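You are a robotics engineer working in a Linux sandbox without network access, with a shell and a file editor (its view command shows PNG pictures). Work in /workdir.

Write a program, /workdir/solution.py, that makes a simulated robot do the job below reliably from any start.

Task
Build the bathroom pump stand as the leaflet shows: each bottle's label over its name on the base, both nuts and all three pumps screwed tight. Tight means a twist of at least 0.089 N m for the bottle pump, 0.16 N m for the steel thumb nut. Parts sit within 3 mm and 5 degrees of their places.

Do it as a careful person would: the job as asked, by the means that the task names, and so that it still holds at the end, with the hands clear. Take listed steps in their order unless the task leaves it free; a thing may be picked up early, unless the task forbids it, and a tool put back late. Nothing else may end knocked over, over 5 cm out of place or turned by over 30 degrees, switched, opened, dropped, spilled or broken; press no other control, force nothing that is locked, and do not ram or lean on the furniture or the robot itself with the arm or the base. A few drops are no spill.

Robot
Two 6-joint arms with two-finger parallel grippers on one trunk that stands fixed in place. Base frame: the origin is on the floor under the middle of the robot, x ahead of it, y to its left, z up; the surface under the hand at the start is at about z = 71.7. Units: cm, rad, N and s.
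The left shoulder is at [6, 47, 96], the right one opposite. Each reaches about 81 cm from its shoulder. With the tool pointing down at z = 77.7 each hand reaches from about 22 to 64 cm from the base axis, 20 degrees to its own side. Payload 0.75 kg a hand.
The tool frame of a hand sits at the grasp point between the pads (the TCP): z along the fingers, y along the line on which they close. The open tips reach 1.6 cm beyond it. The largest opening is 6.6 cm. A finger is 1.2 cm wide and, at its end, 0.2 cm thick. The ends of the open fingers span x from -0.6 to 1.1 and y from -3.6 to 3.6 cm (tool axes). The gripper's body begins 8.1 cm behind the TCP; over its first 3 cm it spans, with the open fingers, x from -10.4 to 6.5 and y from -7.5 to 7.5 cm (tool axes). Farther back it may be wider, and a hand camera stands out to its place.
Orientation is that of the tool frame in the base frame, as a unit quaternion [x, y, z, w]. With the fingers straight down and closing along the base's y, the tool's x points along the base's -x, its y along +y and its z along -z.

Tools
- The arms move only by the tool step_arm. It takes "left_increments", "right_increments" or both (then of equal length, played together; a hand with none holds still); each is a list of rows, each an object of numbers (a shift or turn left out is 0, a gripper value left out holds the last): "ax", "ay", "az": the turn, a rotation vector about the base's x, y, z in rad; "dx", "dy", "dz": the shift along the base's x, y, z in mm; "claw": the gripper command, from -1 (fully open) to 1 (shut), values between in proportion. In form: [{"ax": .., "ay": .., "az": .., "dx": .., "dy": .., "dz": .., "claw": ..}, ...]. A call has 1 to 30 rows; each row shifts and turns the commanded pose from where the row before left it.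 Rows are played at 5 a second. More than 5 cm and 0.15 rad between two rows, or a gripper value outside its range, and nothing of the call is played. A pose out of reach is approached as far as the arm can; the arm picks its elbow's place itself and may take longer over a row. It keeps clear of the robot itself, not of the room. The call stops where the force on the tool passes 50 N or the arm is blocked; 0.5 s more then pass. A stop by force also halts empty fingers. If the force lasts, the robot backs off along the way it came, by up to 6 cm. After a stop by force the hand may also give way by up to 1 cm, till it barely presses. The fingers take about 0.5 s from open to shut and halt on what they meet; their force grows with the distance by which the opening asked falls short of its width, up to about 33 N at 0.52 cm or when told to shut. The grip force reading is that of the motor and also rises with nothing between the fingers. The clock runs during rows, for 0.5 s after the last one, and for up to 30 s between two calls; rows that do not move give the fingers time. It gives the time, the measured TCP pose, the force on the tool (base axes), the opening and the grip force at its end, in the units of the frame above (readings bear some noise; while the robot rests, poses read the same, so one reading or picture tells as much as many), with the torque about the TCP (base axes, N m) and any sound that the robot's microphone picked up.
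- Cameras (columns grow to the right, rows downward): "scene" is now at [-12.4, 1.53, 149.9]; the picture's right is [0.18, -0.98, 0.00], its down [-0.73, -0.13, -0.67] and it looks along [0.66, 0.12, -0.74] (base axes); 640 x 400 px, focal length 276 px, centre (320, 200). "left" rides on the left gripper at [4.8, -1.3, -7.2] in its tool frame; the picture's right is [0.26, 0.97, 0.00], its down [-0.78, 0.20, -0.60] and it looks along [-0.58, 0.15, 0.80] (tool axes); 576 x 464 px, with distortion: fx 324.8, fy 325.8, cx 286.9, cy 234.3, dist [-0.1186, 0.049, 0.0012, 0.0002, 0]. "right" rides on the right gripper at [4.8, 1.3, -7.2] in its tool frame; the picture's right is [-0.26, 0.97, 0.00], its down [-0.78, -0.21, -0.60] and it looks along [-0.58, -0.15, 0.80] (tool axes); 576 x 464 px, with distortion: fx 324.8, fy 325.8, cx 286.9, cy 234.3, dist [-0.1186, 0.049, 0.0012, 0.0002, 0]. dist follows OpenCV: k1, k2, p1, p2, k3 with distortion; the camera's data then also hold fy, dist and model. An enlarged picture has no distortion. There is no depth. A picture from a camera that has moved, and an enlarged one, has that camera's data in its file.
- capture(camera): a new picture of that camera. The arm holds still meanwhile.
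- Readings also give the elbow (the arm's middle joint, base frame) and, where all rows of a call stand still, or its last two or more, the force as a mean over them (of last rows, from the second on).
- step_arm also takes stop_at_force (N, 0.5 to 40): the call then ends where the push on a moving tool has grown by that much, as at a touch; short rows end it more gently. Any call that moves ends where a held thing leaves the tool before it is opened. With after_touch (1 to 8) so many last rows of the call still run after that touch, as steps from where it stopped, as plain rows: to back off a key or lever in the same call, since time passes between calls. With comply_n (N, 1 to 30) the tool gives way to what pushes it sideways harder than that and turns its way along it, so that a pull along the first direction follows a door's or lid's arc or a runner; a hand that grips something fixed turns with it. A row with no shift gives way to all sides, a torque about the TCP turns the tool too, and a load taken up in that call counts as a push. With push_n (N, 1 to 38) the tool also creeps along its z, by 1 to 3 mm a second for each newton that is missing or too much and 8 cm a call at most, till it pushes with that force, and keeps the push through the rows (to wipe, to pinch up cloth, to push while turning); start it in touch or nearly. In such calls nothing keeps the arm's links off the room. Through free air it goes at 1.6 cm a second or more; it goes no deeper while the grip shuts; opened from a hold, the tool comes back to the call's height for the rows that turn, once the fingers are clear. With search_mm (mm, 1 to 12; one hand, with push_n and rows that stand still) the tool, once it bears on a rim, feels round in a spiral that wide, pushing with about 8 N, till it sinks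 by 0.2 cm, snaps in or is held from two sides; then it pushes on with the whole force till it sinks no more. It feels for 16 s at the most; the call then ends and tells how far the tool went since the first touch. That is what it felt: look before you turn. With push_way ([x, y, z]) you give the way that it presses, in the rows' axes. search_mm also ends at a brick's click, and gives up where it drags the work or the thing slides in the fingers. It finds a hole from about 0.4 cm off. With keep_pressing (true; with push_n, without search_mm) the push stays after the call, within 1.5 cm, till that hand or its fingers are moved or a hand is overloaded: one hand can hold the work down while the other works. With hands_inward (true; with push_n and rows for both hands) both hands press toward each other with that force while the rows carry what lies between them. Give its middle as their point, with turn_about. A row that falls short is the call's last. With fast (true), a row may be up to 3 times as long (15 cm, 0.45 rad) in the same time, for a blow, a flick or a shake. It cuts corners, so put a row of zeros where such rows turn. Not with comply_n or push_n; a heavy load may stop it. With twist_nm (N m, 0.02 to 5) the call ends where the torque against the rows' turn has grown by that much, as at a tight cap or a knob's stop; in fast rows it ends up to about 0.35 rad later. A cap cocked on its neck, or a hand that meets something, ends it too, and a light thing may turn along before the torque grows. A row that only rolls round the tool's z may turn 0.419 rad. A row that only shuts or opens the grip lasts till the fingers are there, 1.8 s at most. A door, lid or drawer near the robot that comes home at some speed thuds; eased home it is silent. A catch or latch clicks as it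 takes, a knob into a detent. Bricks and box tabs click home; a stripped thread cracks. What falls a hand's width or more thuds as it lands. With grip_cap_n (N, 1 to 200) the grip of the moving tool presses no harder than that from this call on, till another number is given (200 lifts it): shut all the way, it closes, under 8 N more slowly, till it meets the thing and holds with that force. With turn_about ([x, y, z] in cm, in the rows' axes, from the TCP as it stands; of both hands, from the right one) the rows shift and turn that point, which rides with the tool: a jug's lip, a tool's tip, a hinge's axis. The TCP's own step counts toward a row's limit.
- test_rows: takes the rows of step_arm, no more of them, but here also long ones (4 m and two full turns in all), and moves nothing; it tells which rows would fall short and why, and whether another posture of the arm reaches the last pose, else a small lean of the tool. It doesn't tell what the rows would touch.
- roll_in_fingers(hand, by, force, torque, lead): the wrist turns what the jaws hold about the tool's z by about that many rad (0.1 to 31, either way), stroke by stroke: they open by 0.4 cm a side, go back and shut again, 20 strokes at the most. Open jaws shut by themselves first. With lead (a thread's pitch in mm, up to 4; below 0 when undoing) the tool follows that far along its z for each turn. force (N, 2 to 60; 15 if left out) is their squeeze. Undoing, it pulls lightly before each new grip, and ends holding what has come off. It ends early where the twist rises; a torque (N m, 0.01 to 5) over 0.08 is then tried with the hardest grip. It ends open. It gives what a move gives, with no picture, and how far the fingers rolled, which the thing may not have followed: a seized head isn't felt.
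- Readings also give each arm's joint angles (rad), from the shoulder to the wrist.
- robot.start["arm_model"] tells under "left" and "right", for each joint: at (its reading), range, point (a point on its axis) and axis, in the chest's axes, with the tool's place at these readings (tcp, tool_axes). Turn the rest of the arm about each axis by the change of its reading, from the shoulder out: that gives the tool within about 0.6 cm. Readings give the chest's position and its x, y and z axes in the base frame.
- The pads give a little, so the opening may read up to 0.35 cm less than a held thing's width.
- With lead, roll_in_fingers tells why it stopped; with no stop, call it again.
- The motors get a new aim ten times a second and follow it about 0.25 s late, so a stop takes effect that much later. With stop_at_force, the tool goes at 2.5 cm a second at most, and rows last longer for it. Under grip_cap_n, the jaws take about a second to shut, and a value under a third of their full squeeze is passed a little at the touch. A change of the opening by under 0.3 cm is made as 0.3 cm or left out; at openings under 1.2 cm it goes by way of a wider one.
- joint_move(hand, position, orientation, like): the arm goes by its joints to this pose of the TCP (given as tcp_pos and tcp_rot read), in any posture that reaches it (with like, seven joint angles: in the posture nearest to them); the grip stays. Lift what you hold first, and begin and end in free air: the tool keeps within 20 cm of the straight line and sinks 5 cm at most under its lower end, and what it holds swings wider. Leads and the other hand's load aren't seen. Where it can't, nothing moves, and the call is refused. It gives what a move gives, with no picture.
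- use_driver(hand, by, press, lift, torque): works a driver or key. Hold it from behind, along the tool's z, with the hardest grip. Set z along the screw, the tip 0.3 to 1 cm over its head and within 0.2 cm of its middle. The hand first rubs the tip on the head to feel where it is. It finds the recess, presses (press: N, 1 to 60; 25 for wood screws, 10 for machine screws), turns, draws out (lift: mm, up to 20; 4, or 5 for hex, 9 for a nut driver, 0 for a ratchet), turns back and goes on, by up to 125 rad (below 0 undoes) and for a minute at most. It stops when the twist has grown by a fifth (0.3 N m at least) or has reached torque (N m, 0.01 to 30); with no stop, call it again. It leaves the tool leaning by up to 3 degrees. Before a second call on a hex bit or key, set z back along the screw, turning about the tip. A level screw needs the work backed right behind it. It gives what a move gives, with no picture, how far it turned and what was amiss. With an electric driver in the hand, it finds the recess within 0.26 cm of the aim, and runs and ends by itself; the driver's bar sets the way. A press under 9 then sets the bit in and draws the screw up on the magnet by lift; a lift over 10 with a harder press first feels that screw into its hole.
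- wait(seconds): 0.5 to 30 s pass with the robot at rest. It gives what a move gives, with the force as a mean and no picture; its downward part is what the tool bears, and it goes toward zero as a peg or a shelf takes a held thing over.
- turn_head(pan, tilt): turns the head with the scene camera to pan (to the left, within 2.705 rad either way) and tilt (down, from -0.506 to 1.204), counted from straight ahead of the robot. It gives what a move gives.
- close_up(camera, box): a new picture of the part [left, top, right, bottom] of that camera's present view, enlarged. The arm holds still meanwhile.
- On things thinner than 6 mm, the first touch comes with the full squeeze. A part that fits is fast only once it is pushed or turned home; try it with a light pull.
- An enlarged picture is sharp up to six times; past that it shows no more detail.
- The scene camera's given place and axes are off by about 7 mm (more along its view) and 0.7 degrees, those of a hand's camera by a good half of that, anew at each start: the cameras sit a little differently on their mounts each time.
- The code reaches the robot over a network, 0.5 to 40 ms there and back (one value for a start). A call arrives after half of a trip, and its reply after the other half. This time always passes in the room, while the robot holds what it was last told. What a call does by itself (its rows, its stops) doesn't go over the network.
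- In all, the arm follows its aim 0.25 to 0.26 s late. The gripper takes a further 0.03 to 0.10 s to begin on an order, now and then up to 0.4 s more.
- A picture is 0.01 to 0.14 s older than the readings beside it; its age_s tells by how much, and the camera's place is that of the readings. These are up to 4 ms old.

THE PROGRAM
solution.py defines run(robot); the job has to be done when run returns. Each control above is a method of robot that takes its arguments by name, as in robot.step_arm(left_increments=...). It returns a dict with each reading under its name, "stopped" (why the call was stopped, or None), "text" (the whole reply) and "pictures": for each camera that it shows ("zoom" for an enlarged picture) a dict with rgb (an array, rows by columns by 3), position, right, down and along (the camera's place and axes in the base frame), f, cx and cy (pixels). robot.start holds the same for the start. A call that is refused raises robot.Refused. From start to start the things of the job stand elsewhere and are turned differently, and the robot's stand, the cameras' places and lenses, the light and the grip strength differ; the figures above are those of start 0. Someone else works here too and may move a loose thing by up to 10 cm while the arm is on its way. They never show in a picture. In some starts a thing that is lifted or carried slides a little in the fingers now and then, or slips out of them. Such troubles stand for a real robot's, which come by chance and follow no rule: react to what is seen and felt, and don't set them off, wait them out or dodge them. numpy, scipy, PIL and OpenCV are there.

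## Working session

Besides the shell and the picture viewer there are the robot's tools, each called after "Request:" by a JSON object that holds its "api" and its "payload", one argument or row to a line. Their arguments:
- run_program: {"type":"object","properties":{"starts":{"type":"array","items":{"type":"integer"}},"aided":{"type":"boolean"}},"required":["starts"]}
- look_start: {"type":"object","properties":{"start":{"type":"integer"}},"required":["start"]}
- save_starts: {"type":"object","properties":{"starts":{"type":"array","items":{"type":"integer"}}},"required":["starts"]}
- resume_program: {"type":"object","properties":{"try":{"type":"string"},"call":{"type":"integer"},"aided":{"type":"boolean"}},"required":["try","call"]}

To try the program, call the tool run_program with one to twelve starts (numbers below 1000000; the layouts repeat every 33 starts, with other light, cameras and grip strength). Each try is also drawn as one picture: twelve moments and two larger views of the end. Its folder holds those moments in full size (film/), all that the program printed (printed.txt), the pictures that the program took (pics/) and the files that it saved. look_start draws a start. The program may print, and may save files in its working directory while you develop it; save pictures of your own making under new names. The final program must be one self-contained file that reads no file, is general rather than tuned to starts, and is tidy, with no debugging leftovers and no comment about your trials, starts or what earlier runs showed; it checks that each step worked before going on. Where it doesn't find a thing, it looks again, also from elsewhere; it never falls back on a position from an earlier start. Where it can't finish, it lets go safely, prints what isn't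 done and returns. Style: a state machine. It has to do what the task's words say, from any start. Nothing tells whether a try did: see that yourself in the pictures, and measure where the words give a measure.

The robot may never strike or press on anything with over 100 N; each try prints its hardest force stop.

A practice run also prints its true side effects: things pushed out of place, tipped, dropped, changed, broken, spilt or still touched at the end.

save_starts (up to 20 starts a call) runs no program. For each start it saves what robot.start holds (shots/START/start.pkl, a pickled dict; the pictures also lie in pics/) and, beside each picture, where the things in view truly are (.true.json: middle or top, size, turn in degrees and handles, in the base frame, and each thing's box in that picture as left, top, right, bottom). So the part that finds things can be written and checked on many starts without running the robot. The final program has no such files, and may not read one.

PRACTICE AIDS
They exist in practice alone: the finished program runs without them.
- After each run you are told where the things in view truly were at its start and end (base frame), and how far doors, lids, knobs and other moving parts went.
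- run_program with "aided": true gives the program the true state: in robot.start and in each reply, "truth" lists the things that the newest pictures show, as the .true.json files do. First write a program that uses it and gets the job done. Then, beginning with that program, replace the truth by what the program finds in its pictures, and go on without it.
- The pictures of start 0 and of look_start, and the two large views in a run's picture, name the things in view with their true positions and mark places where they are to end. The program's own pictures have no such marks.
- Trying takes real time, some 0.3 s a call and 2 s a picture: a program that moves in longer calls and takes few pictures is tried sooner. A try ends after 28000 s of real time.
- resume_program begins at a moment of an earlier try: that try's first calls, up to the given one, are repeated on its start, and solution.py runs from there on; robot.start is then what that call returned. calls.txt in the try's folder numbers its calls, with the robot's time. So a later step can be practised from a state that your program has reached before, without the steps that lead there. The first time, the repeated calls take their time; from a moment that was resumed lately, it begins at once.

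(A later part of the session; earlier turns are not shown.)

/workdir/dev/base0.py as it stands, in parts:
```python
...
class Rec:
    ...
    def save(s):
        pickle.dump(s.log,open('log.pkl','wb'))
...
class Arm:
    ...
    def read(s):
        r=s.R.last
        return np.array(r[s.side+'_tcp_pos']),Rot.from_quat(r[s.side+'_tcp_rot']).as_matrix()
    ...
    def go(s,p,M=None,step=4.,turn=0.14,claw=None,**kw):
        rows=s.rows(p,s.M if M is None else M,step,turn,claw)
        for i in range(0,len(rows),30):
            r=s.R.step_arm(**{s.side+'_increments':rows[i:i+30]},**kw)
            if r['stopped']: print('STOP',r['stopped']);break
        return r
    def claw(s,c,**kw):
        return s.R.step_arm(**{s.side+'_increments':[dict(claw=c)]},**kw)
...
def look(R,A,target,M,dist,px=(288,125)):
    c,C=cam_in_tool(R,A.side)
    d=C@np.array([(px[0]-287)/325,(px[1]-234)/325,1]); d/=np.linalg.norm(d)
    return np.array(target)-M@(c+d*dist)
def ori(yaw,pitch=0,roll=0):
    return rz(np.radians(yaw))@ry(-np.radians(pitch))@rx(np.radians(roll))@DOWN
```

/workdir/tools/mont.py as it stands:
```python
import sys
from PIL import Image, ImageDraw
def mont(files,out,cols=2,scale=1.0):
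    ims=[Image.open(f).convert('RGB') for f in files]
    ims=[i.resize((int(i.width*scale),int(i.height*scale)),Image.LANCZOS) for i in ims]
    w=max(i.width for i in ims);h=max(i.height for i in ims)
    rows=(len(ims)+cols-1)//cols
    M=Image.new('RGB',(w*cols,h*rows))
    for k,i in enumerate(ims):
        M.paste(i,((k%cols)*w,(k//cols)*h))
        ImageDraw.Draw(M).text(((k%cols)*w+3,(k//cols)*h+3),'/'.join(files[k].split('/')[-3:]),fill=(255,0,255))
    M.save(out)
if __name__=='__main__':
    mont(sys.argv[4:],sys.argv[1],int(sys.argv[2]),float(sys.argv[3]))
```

Request:
{"api": "run_program", "payload": {
  "starts": [0]
}}

```text
start 0: the program ran to its end; ended at 103 s after 129 calls; force stops 0; side effects: none; picture: runs/004_start0/film.png
truly, at the start (base frame, cm): pump stand base middle [29.8, 7.2, 78.6], turned -84.0 degrees; square shampoo bottle middle [28.3, 34.5, 78.4], turned -80.0 degrees; square conditioner bottle middle [38.4, 39.9, 78.4], turned 166.0 degrees; square body wash bottle middle [48.0, 53.6, 78.4], turned 44.0 degrees; collar plate middle [45.9, 11.8, 73.5], turned -69.0 degrees; bottle pump middle [57.9, -25.5, 74.0], turned -126.0 degrees; bottle pump middle [56.2, -11.7, 73.1], turned -173.0 degrees; bottle pump middle [35.0, -13.7, 73.1], turned 141.0 degrees; steel thumb nut middle [47.4, -40.6, 72.4], turned 93.0 degrees; steel thumb nut middle [30.1, -32.4, 72.4], turned -94.0 degrees; wooden pump holder middle [50.1, -17.8, 77.1], turned -82.0 degrees; wooden plate rest middle [45.9, 11.8, 72.5], turned -69.0 degrees; pump stand leaflet middle [68.9, 18.4, 84.9], turned -85.0 degrees
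truly, at the end (base frame, cm): pump stand base middle [29.8, 7.2, 78.6], turned -84.0 degrees; square shampoo bottle middle [28.3, 34.5, 78.4], turned -80.0 degrees; square conditioner bottle middle [38.4, 39.9, 78.4], turned 166.0 degrees; square body wash bottle middle [48.0, 53.6, 78.4], turned 44.0 degrees; collar plate middle [45.9, 11.8, 73.5], turned -69.0 degrees; bottle pump middle [57.9, -25.5, 74.0], turned -126.0 degrees; bottle pump middle [56.2, -11.7, 73.1], turned -173.0 degrees; bottle pump middle [35.0, -13.7, 73.1], turned 141.0 degrees; steel thumb nut middle [47.4, -40.6, 72.4], turned 93.0 degrees; steel thumb nut middle [30.1, -32.4, 72.4], turned -94.0 degrees; wooden pump holder middle [50.1, -17.8, 77.1], turned -82.0 degrees; wooden plate rest middle [45.9, 11.8, 72.5], turned -69.0 degrees; pump stand leaflet middle [68.9, 18.4, 84.9], turned -85.0 degrees
.323]), array([-7.354, -8.8  ,  0.181]))
left [ 27.399  13.066 101.973] (array([-5.619, -0.576, -0.183]), array([-11.459,  -0.032,   0.111]))
left [26.267 23.836 96.875] (array([-5.507, -0.576,  0.395]), array([-12.229,  -0.088,  -0.86 ]))
left [ 32.352  13.003 101.973] (array([-5.422, -0.203, -0.013]), array([-8.162,  9.624,  0.755]))
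left [ 35.666   9.601 101.973] (array([-5.406, -0.261, -0.113]), array([ 0.553, 13.604,  0.81 ]))
left [46.436 10.733 96.875] (array([-6.256, -1.603,  0.145]), array([-1.698,  7.853,  1.465]))
left [ 26.126   8.599 102.428] (array([-6.976, -0.969,  0.442]), array([1.282, 9.717, 0.393]))
left [ 22.725  16.301 100.196] (array([-5.415, -4.371,  1.724]), array([-8.34 ,  8.943, 83.992]))
left [ 21.854   5.924 101.514] (array([-5.834, -4.324,  1.626]), array([ -0.885, -10.143,  82.88 ]))
left [29.848 33.562 97.674] (array([ -9.638, -19.062,   6.236]), array([  5.18 , -36.523, 105.553]))
left [17.233 31.596 93.592] (array([ -9.303, -18.576,   6.608]), array([-63.986, -48.31 ,  77.397]))
left [21.786 43.906 93.592] (array([ -9.446, -18.836,   7.028]), array([-66.754,  44.964,  78.57 ]))
left [45.655 10.178 97.169] (array([-21.455,  -4.008,  12.141]), array([ -2.624, -41.009,  92.226]))
left [38.396 21.917 93.606] (array([-15.036, -14.287,  14.534]), array([-57.255,   5.167, 147.686]))
right [ 35.204 -12.069  92.834] (array([ 0.016, -0.331,  0.176]), array([ 0.371,  0.989, -0.621]))
right [ 25.974 -23.068  88.03 ] (array([-0.114, -0.052,  0.54 ]), array([0.387, 0.969, 0.586]))
right [ 33.369 -13.496  92.834] (array([-0.029, -0.314,  0.216]), array([-1.103,  2.148, -1.   ]))
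right [ 31.226 -12.807  92.519] (array([-0.016,  0.057, -0.339]), array([-0.344,  0.115,  0.688]))
right [ 31.949 -32.275  82.174] (array([0.001, 0.265, 0.846]), array([ 0.765, -0.636, -0.332]))
right [ 23.801 -32.275  80.099] (array([0.359, 0.145, 0.961]), array([0.696, 0.811, 0.46 ]))
right [ 24.687  -3.445 100.123] (array([ 0.223, -0.285,  0.007]), array([-0.186,  1.076,  0.23 ]))
right [ 24.661   3.421 102.018] (array([ 0.439,  0.199, -0.098]), array([-0.678,  1.454, -0.458]))
right [ 28.949   0.878 102.018] (array([ 0.321,  0.442, -1.118]), array([-2.309,  2.234, -0.239]))
right [30.082 -9.9   96.867] (array([ 0.228,  0.12 , -0.287]), array([-2.06 ,  1.796,  0.4  ]))
right [ 33.579   2.061 102.018] (array([-0.089, -1.621, -0.668]), array([ 0.873,  2.733, -6.667]))
right [35.998 -3.457 99.873] (array([-0.198, -1.473, -1.543]), array([-1.771,  6.045, -5.223]))
```

```bash
cd /workdir; head -12 runs/004_start0/printed.txt; python3 - <<'EOF'
import pickle,numpy as np
L=pickle.load(open('runs/004_start0/log.pkl','rb'))
std=('clock','left_','right_','chest','head','left joints','right joints')
for i,(n,kw,r) in enumerate(L):
    if n=='step_arm':
        ex=[l for l in r['text'].split('\n') if not l.startswith(std)]
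        s=list(kw)[0][:-11]
        if ex or i<24: print(i,s,len(list(kw.values())[0]),r['stopped'],ex,r[s+'_tcp_pos'],r[s+'_joint angles'])
EOF
ls runs/004_start0/pics/*.png | wc -l;  python3 tools/mont.py v/a.png 2 1 $(ls runs/004_start0/pics/*zoom.png | head -6)
```

```text
left [ 31.083   5.55  102.629] (array([ 0.077,  0.33 , -0.239]), array([ 0.833, -0.464,  0.135]))
left [17.197  4.091 99.479] (array([ 0.093, -0.001, -0.509]), array([ 1.154, -0.713, -0.417]))
left [42.593  6.76  99.574] (array([-5.153, -1.34 , -0.414]), array([ -0.022, -13.23 ,   1.135]))
left [ 23.997   9.752 101.973] (array([-5.217, -0.492, -0.323]), array([-7.354, -8.8  ,  0.181]))
left [ 27.399  13.066 101.973] (array([-5.619, -0.576, -0.183]), array([-11.459,  -0.032,   0.111]))
left [26.267 23.836 96.875] (array([-5.507, -0.576,  0.395]), array([-12.229,  -0.088,  -0.86 ]))
left [ 32.352  13.003 101.973] (array([-5.422, -0.203, -0.013]), array([-8.162,  9.624,  0.755]))
left [ 35.666   9.601 101.973] (array([-5.406, -0.261, -0.113]), array([ 0.553, 13.604,  0.81 ]))
left [46.436 10.733 96.875] (array([-6.256, -1.603,  0.145]), array([-1.698,  7.853,  1.465]))
left [ 26.126   8.599 102.428] (array([-6.976, -0.969,  0.442]), array([1.282, 9.717, 0.393]))
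left [ 22.725  16.301 100.196] (array([-5.415, -4.371,  1.724]), array([-8.34 ,  8.943, 83.992]))
left [ 21.854   5.924 101.514] (array([-5.834, -4.324,  1.626]), array([ -0.885, -10.143,  82.88 ]))
1 left 9 None [] [25.11, 54.89, 105.49] [-0.391, -0.496, 0.0, 2.059, 0.0, 1.592, -0.391]
2 right 11 None [] [24.88, -54.73, 105.42] [-0.391, -0.503, 0.0, 2.066, 0.002, 1.597, -0.394]
10 left 13 None [] [31.08, 5.95, 102.33] [0.935, 0.555, 0.0, 0.904, 0.216, 1.819, 1.082]
14 left 4 None [] [17.07, 4.03, 99.03] [1.436, 0.302, 0.0, 1.422, -0.267, 1.431, 1.569]
18 left 7 None ['left hand out of reach, approached as far as the arm can: row 6 (row 6: joint 5 at its end (1 is at the shoulder); short by 1.9 cm and 0.07 rad)'] [37.5, 5.98, 99.27] [0.775, 0.969, 0.0, 0.297, 0.443, 2.133, 1.086]
22 left 8 None [] [18.75, 9.24, 101.62] [1.3, 0.033, 0.0, 1.689, -0.117, 1.258, 0.632]
42 left 4 None ['left hand out of reach, approached as far as the arm can: row 4 (row 4: joint 5 at its end (1 is at the shoulder); short by 1.8 cm and 0.07 rad)'] [40.09, 9.27, 96.91] [0.679, 0.986, 0.0, 0.38, 0.494, 2.135, -2.143]
50 left 22 None ['left hand out of reach, approached as far as the arm can: row 13 (row 13: joint 6 at its end (1 is at the shoulder); short by 0.3 cm and 0.14 rad)'] [17.31, 11.93, 101.92] [1.471, -0.113, 0.0, 1.908, -0.44, 1.152, -3.053]
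58 left 7 None ['left hand out of reach, approached as far as the arm can: row 4 (row 4: joint 6 at its end (1 is at the shoulder); short by 1.1 cm and 0.035 rad)'] [20.32, 13.95, 104.88] [1.381, 0.08, 0.0, 1.571, -0.403, 1.653, -3.049]
59 left 3 None ['left hand out of reach, approached as far as the arm can: row 1 (row 1: joint 6 at its end (1 is at the shoulder); short by 1.7 cm and 0.052 rad)'] [20.21, 14.49, 103.92] [1.37, 0.07, 0.0, 1.613, -0.382, 1.625, -3.058]
72 left 7 None ['left hand out of reach, approached as far as the arm can: row 2 (row 2: joint 6 at its end (1 is at the shoulder); short by 1.1 cm and 0.017 rad)'] [24.21, 6.2, 109.3] [1.396, 0.396, 0.0, 1.03, -0.602, 1.864, -3.054]
76 left 11 None ['left hand out of reach, approached as far as the arm can: row 2 (row 2: joint 6 at its end (1 is at the shoulder); short by 0.5 cm and 0.07 rad)'] [23.36, 7.62, 108.17] [1.44, 0.234, 0.0, 1.33, -0.653, 1.649, -3.06]
80 left 10 None ['left hand out of reach, approached as far as the arm can: row 6 (row 6: joint 5 at its end (1 is at the shoulder); short by 1.6 cm and 0.052 rad)'] [15.66, 25.83, 115.32] [1.442, -0.148, 0.0, 1.539, -0.436, 2.189, -2.702]
122 right 7 None ['right hand out of reach, approached as far as the arm can: row 7 (row 7: the arm is stretched; short by 1.9 cm and 0.122 rad)'] [33.46, 0.41, 101.12] [1.028, 0.897, 0.0, 0.297, 0.052, 1.962, -1.279]
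68
```

View /workdir/v/a.png

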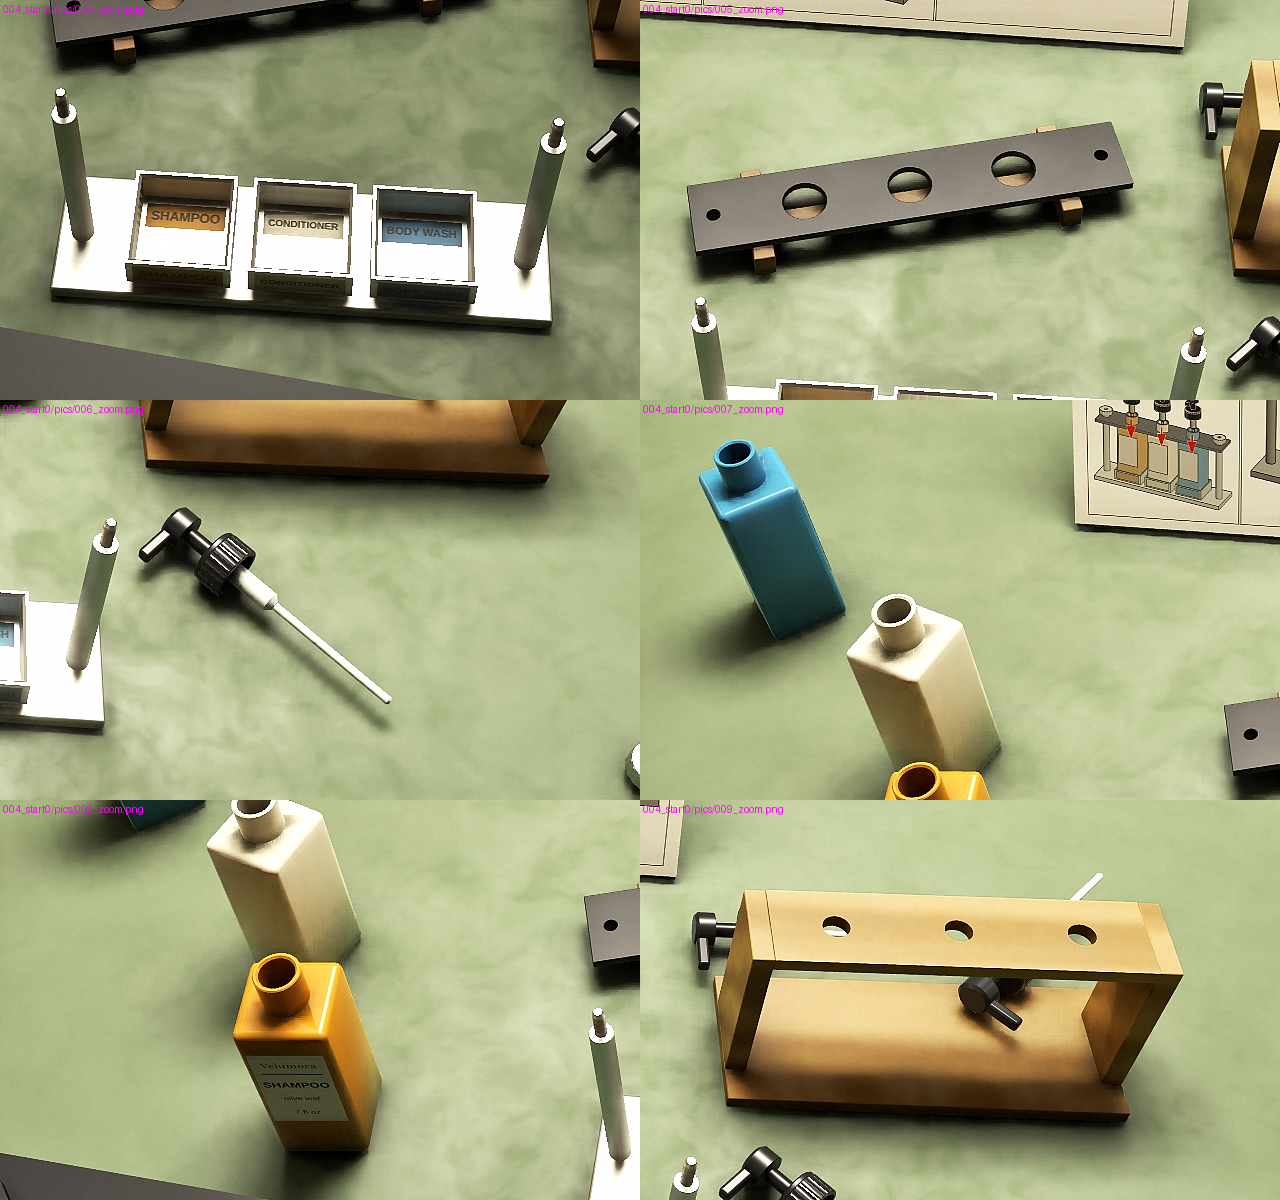

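```bash
cd /workdir; ls runs/004_start0/pics/*zoom.png | xargs -n1 basename | tr '\n' ' '; python3 tools/mont.py v/a.png 3 1 $(ls runs/004_start0/pics/*zoom.png | sed -n '8,10p;12,17p'); python3 tools/mont.py v/b.png 3 1 $(ls runs/004_start0/pics/*zoom.png | sed -n '25,33p')
```

```text
004_zoom.png 005_zoom.png 006_zoom.png 007_zoom.png 008_zoom.png 009_zoom.png 010_zoom.png 014_zoom.png 019_zoom.png 023_zoom.png 028_zoom.png 032_zoom.png 037_zoom.png 041_zoom.png 046_zoom.png 050_zoom.png 055_zoom.png 060_zoom.png 064_zoom.png 070_zoom.png 074_zoom.png 079_zoom.png 085_zoom.png 089_zoom.png 095_zoom.png 099_zoom.png 104_zoom.png 109_zoom.png 113_zoom.png 118_zoom.png 124_zoom.png 128_zoom.png 133_zoom.png 137_zoom.png 142_zoom.png 146_zoom.png 
```

View /workdir/v/a.png

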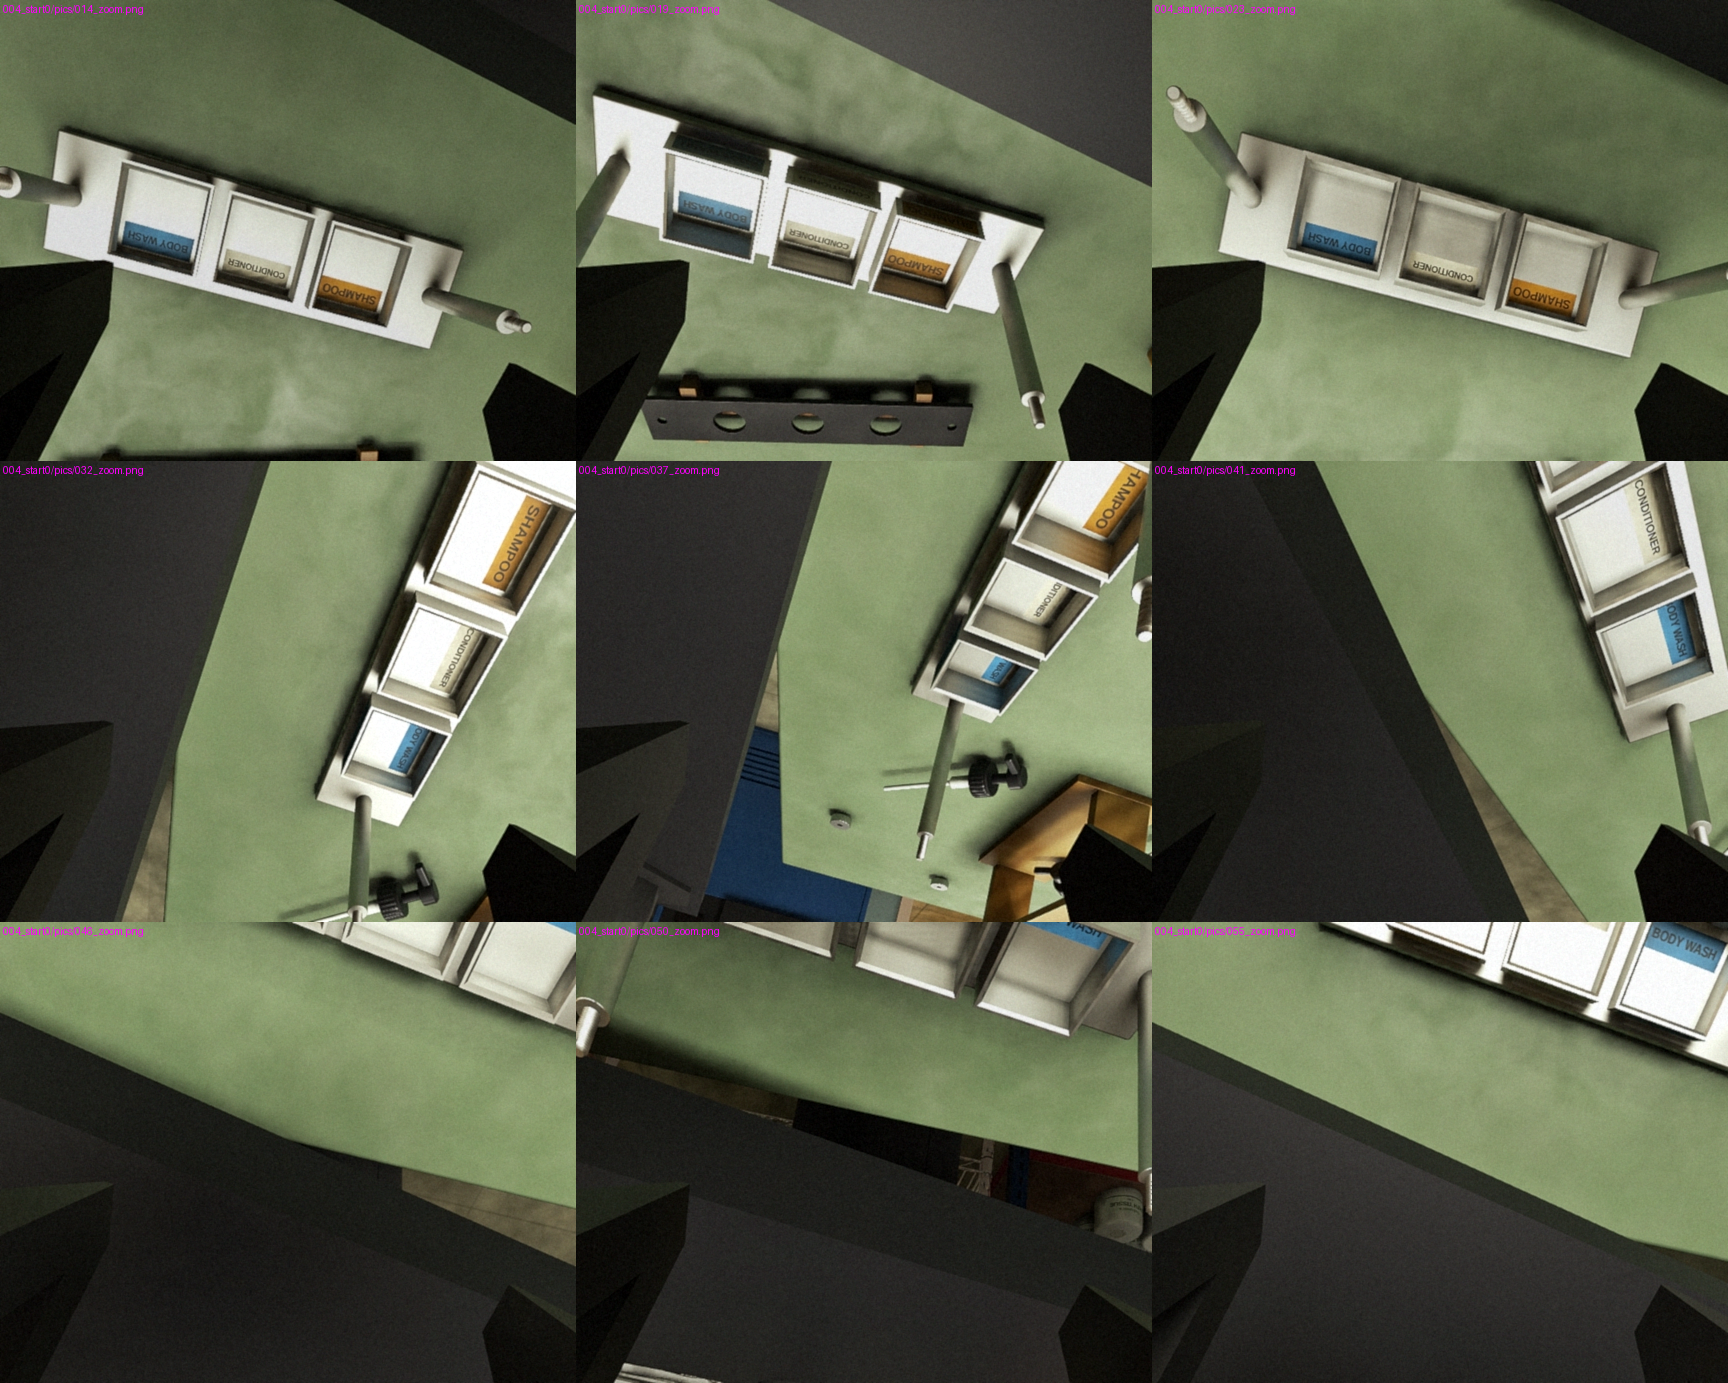

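View /workdir/v/b.png

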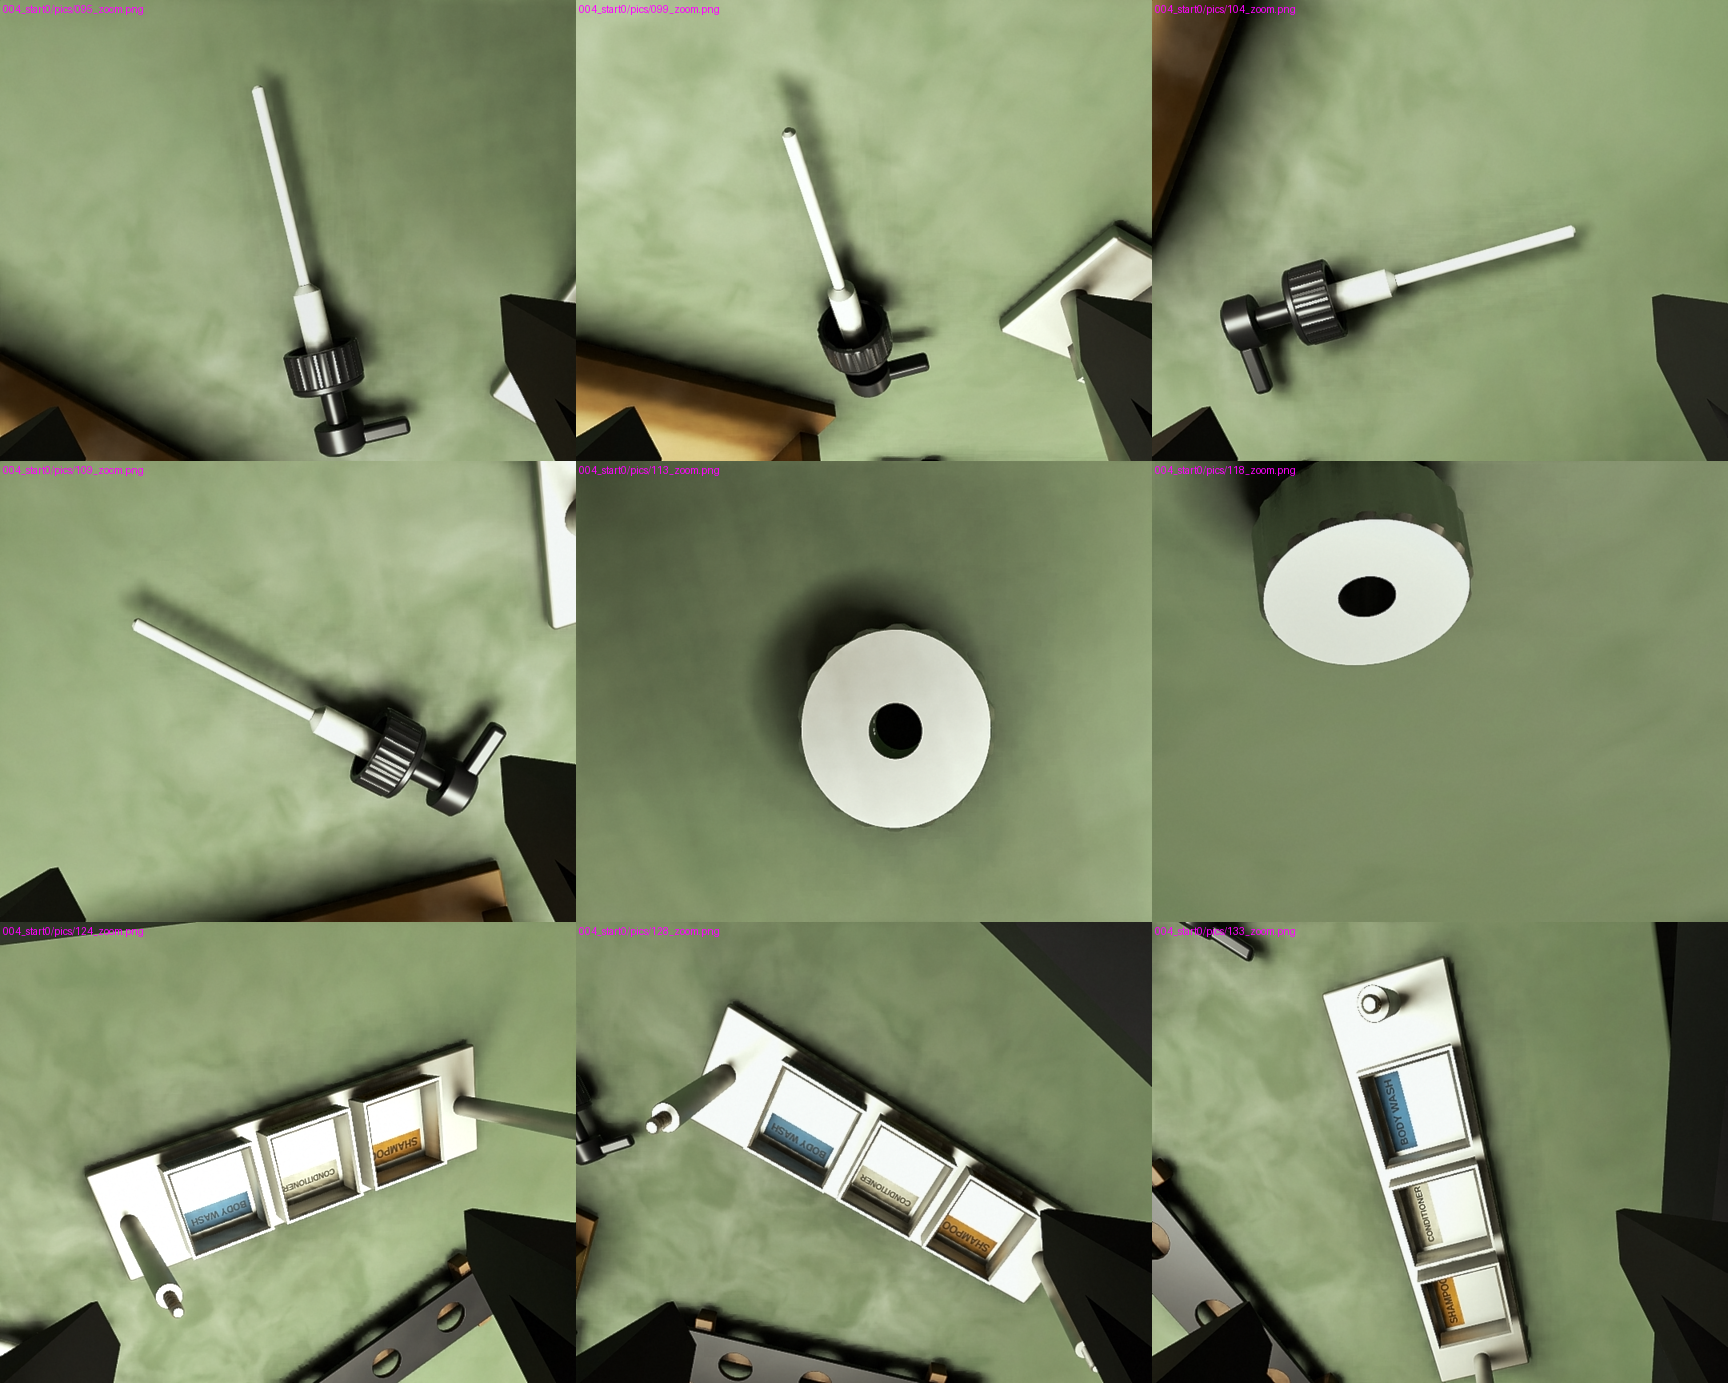

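```bash
cd /workdir; cat > tools/crop.py <<'EOF'
import sys,cv2,numpy as np
def crop(im,x0,y0,x1,y1,s,gamma=1.0,grid=10):
    c=im[y0:y1,x0:x1]
    c=cv2.resize(c,None,fx=s,fy=s,interpolation=cv2.INTER_CUBIC)
    if gamma!=1: c=(255*(c/255.)**gamma).astype(np.uint8)
    for x in range((x0+grid-1)//grid*grid,x1,grid):
        X=int((x-x0+.5)*s); cv2.line(c,(X,0),(X,6),(255,0,255)); 
        if x%(2*grid)==0: cv2.putText(c,str(x),(X-10,18),0,0.35,(255,0,255))
    for y in range((y0+grid-1)//grid*grid,y1,grid):
        Y=int((y-y0+.5)*s); cv2.line(c,(0,Y),(6,Y),(255,0,255))
        if y%(2*grid)==0: cv2.putText(c,str(y),(8,Y+4),0,0.35,(255,0,255))
    return c
if __name__=='__main__':
    a=sys.argv
    cv2.imwrite(a[1],crop(cv2.imread(a[2]),*map(int,a[3:7]),float(a[7]),float(a[8]) if len(a)>8 else 1))
EOF
cat > dev/e3.py <<'EOF'
def run(robot):
    R=Rec(robot); L=Arm(R,'left'); Q=Arm(R,'right')
    try:
        L.go([25,55,105])
        def shot(A,t,M,dist,px=(288,125),half=100):
            p=look(R,A,t,M,dist,px)
            r=A.go(p,M)
            if 'out of reach' in r['text']: print('short',p); A.p,A.M=A.read()
            R.close_up(camera=A.side,box=[px[0]-half*1.24,px[1]-half,px[0]+half*1.24,px[1]+half])
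        shot(Q,[30.4,1.1,74],ori(40,-10),22,half=60)
        shot(Q,[30.4,1.1,74],ori(96,40),22,half=60)
        Q.go([30,-20,100],ori(96,0))
        shot(Q,[31.0,-4.2,84.5],ori(96,50),14,half=60)
        shot(Q,[31.0,-4.2,84.5],ori(60,0),14,half=60)
        Q.go([30,-25,95],ori(0,0))
        shot(Q,[30.1,-32.4,72.4],ori(0,-35),14,px=(288,330),half=60)
        Q.go([32,-35,90],ori(0,0))
        # fingers against the table
        Q.go([34,-48,84],ori(0,-35))
        for c in (-1,-0.5,0,0.5,1):
            Q.claw(c); R.wait(seconds=0.5); R.capture(camera='right')
        Q.claw(-1)
        Q.go([30,-20,105],ori(0,0))
        # left hand seen by scene camera
        for M in (ori(0,0),ori(-90,0),ori(0,45),ori(-90,45),ori(-90,90),ori(-90,70,60)):
            L.go([30,45,112],M)
            R.close_up(camera='scene',box=[40,60,280,210])
        L.go([30,45,105],ori(0,0))
        shot(L,[28.3,34.5,84],ori(-60,0),14,half=90)
    finally:
        R.save()
EOF
cat dev/base0.py dev/e3.py > solution.py
```

```text
(no output)
```

Request:
{"api": "run_program", "payload": {
  "starts": [0]
}}

```text
start 0: the program ran to its end; ended at 53 s after 47 calls; force stops 0; side effects: none; picture: runs/005_start0/film.png
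truly, at the start (base frame, cm): pump stand base middle [29.8, 7.2, 78.6], turned -84.0 degrees; square shampoo bottle middle [28.3, 34.5, 78.4], turned -80.0 degrees; square conditioner bottle middle [38.4, 39.9, 78.4], turned 166.0 degrees; square body wash bottle middle [48.0, 53.6, 78.4], turned 44.0 degrees; collar plate middle [45.9, 11.8, 73.5], turned -69.0 degrees; bottle pump middle [57.9, -25.5, 74.0], turned -126.0 degrees; bottle pump middle [56.2, -11.7, 73.1], turned -173.0 degrees; bottle pump middle [35.0, -13.7, 73.1], turned 141.0 degrees; steel thumb nut middle [47.4, -40.6, 72.4], turned 93.0 degrees; steel thumb nut middle [30.1, -32.4, 72.4], turned -94.0 degrees; wooden pump holder middle [50.1, -17.8, 77.1], turned -82.0 degrees; wooden plate rest middle [45.9, 11.8, 72.5], turned -69.0 degrees; pump stand leaflet middle [68.9, 18.4, 84.9], turned -85.0 degrees
truly, at the end (base frame, cm): pump stand base middle [29.8, 7.2, 78.6], turned -84.0 degrees; square shampoo bottle middle [28.3, 34.5, 78.4], turned -80.0 degrees; square conditioner bottle middle [38.4, 39.9, 78.4], turned 166.0 degrees; square body wash bottle middle [48.0, 53.6, 78.4], turned 44.0 degrees; collar plate middle [45.9, 11.8, 73.5], turned -69.0 degrees; bottle pump middle [57.9, -25.5, 74.0], turned -126.0 degrees; bottle pump middle [56.2, -11.7, 73.1], turned -173.0 degrees; bottle pump middle [35.0, -13.7, 73.1], turned 141.0 degrees; steel thumb nut middle [47.4, -40.6, 72.4], turned 93.0 degrees; steel thumb nut middle [30.1, -32.4, 72.4], turned -94.0 degrees; wooden plate rest middle [45.9, 11.8, 72.5], turned -69.0 degrees; wooden pump holder middle [50.1, -17.8, 77.1], turned -82.0 degrees; pump stand leaflet middle [68.9, 18.4, 84.9], turned -85.0 degrees
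```

```bash
cd /workdir; ls runs/005_start0/pics/*.png | xargs -n1 basename | tr '\n' ' '; python3 tools/mont.py v/a.png 3 1 $(ls runs/005_start0/pics/*zoom.png | sed -n '1,5p;12p');  python3 tools/mont.py v/b.png 3 0.9 $(ls runs/005_start0/pics/*zoom.png | sed -n '6,11p')
```

```text
000_left.png 000_right.png 000_scene.png 003_zoom.png 006_zoom.png 009_zoom.png 012_zoom.png 015_zoom.png 021_right.png 025_right.png 028_right.png 031_right.png 035_right.png 040_zoom.png 042_zoom.png 045_zoom.png 047_zoom.png 049_zoom.png 052_zoom.png 056_zoom.png 
```

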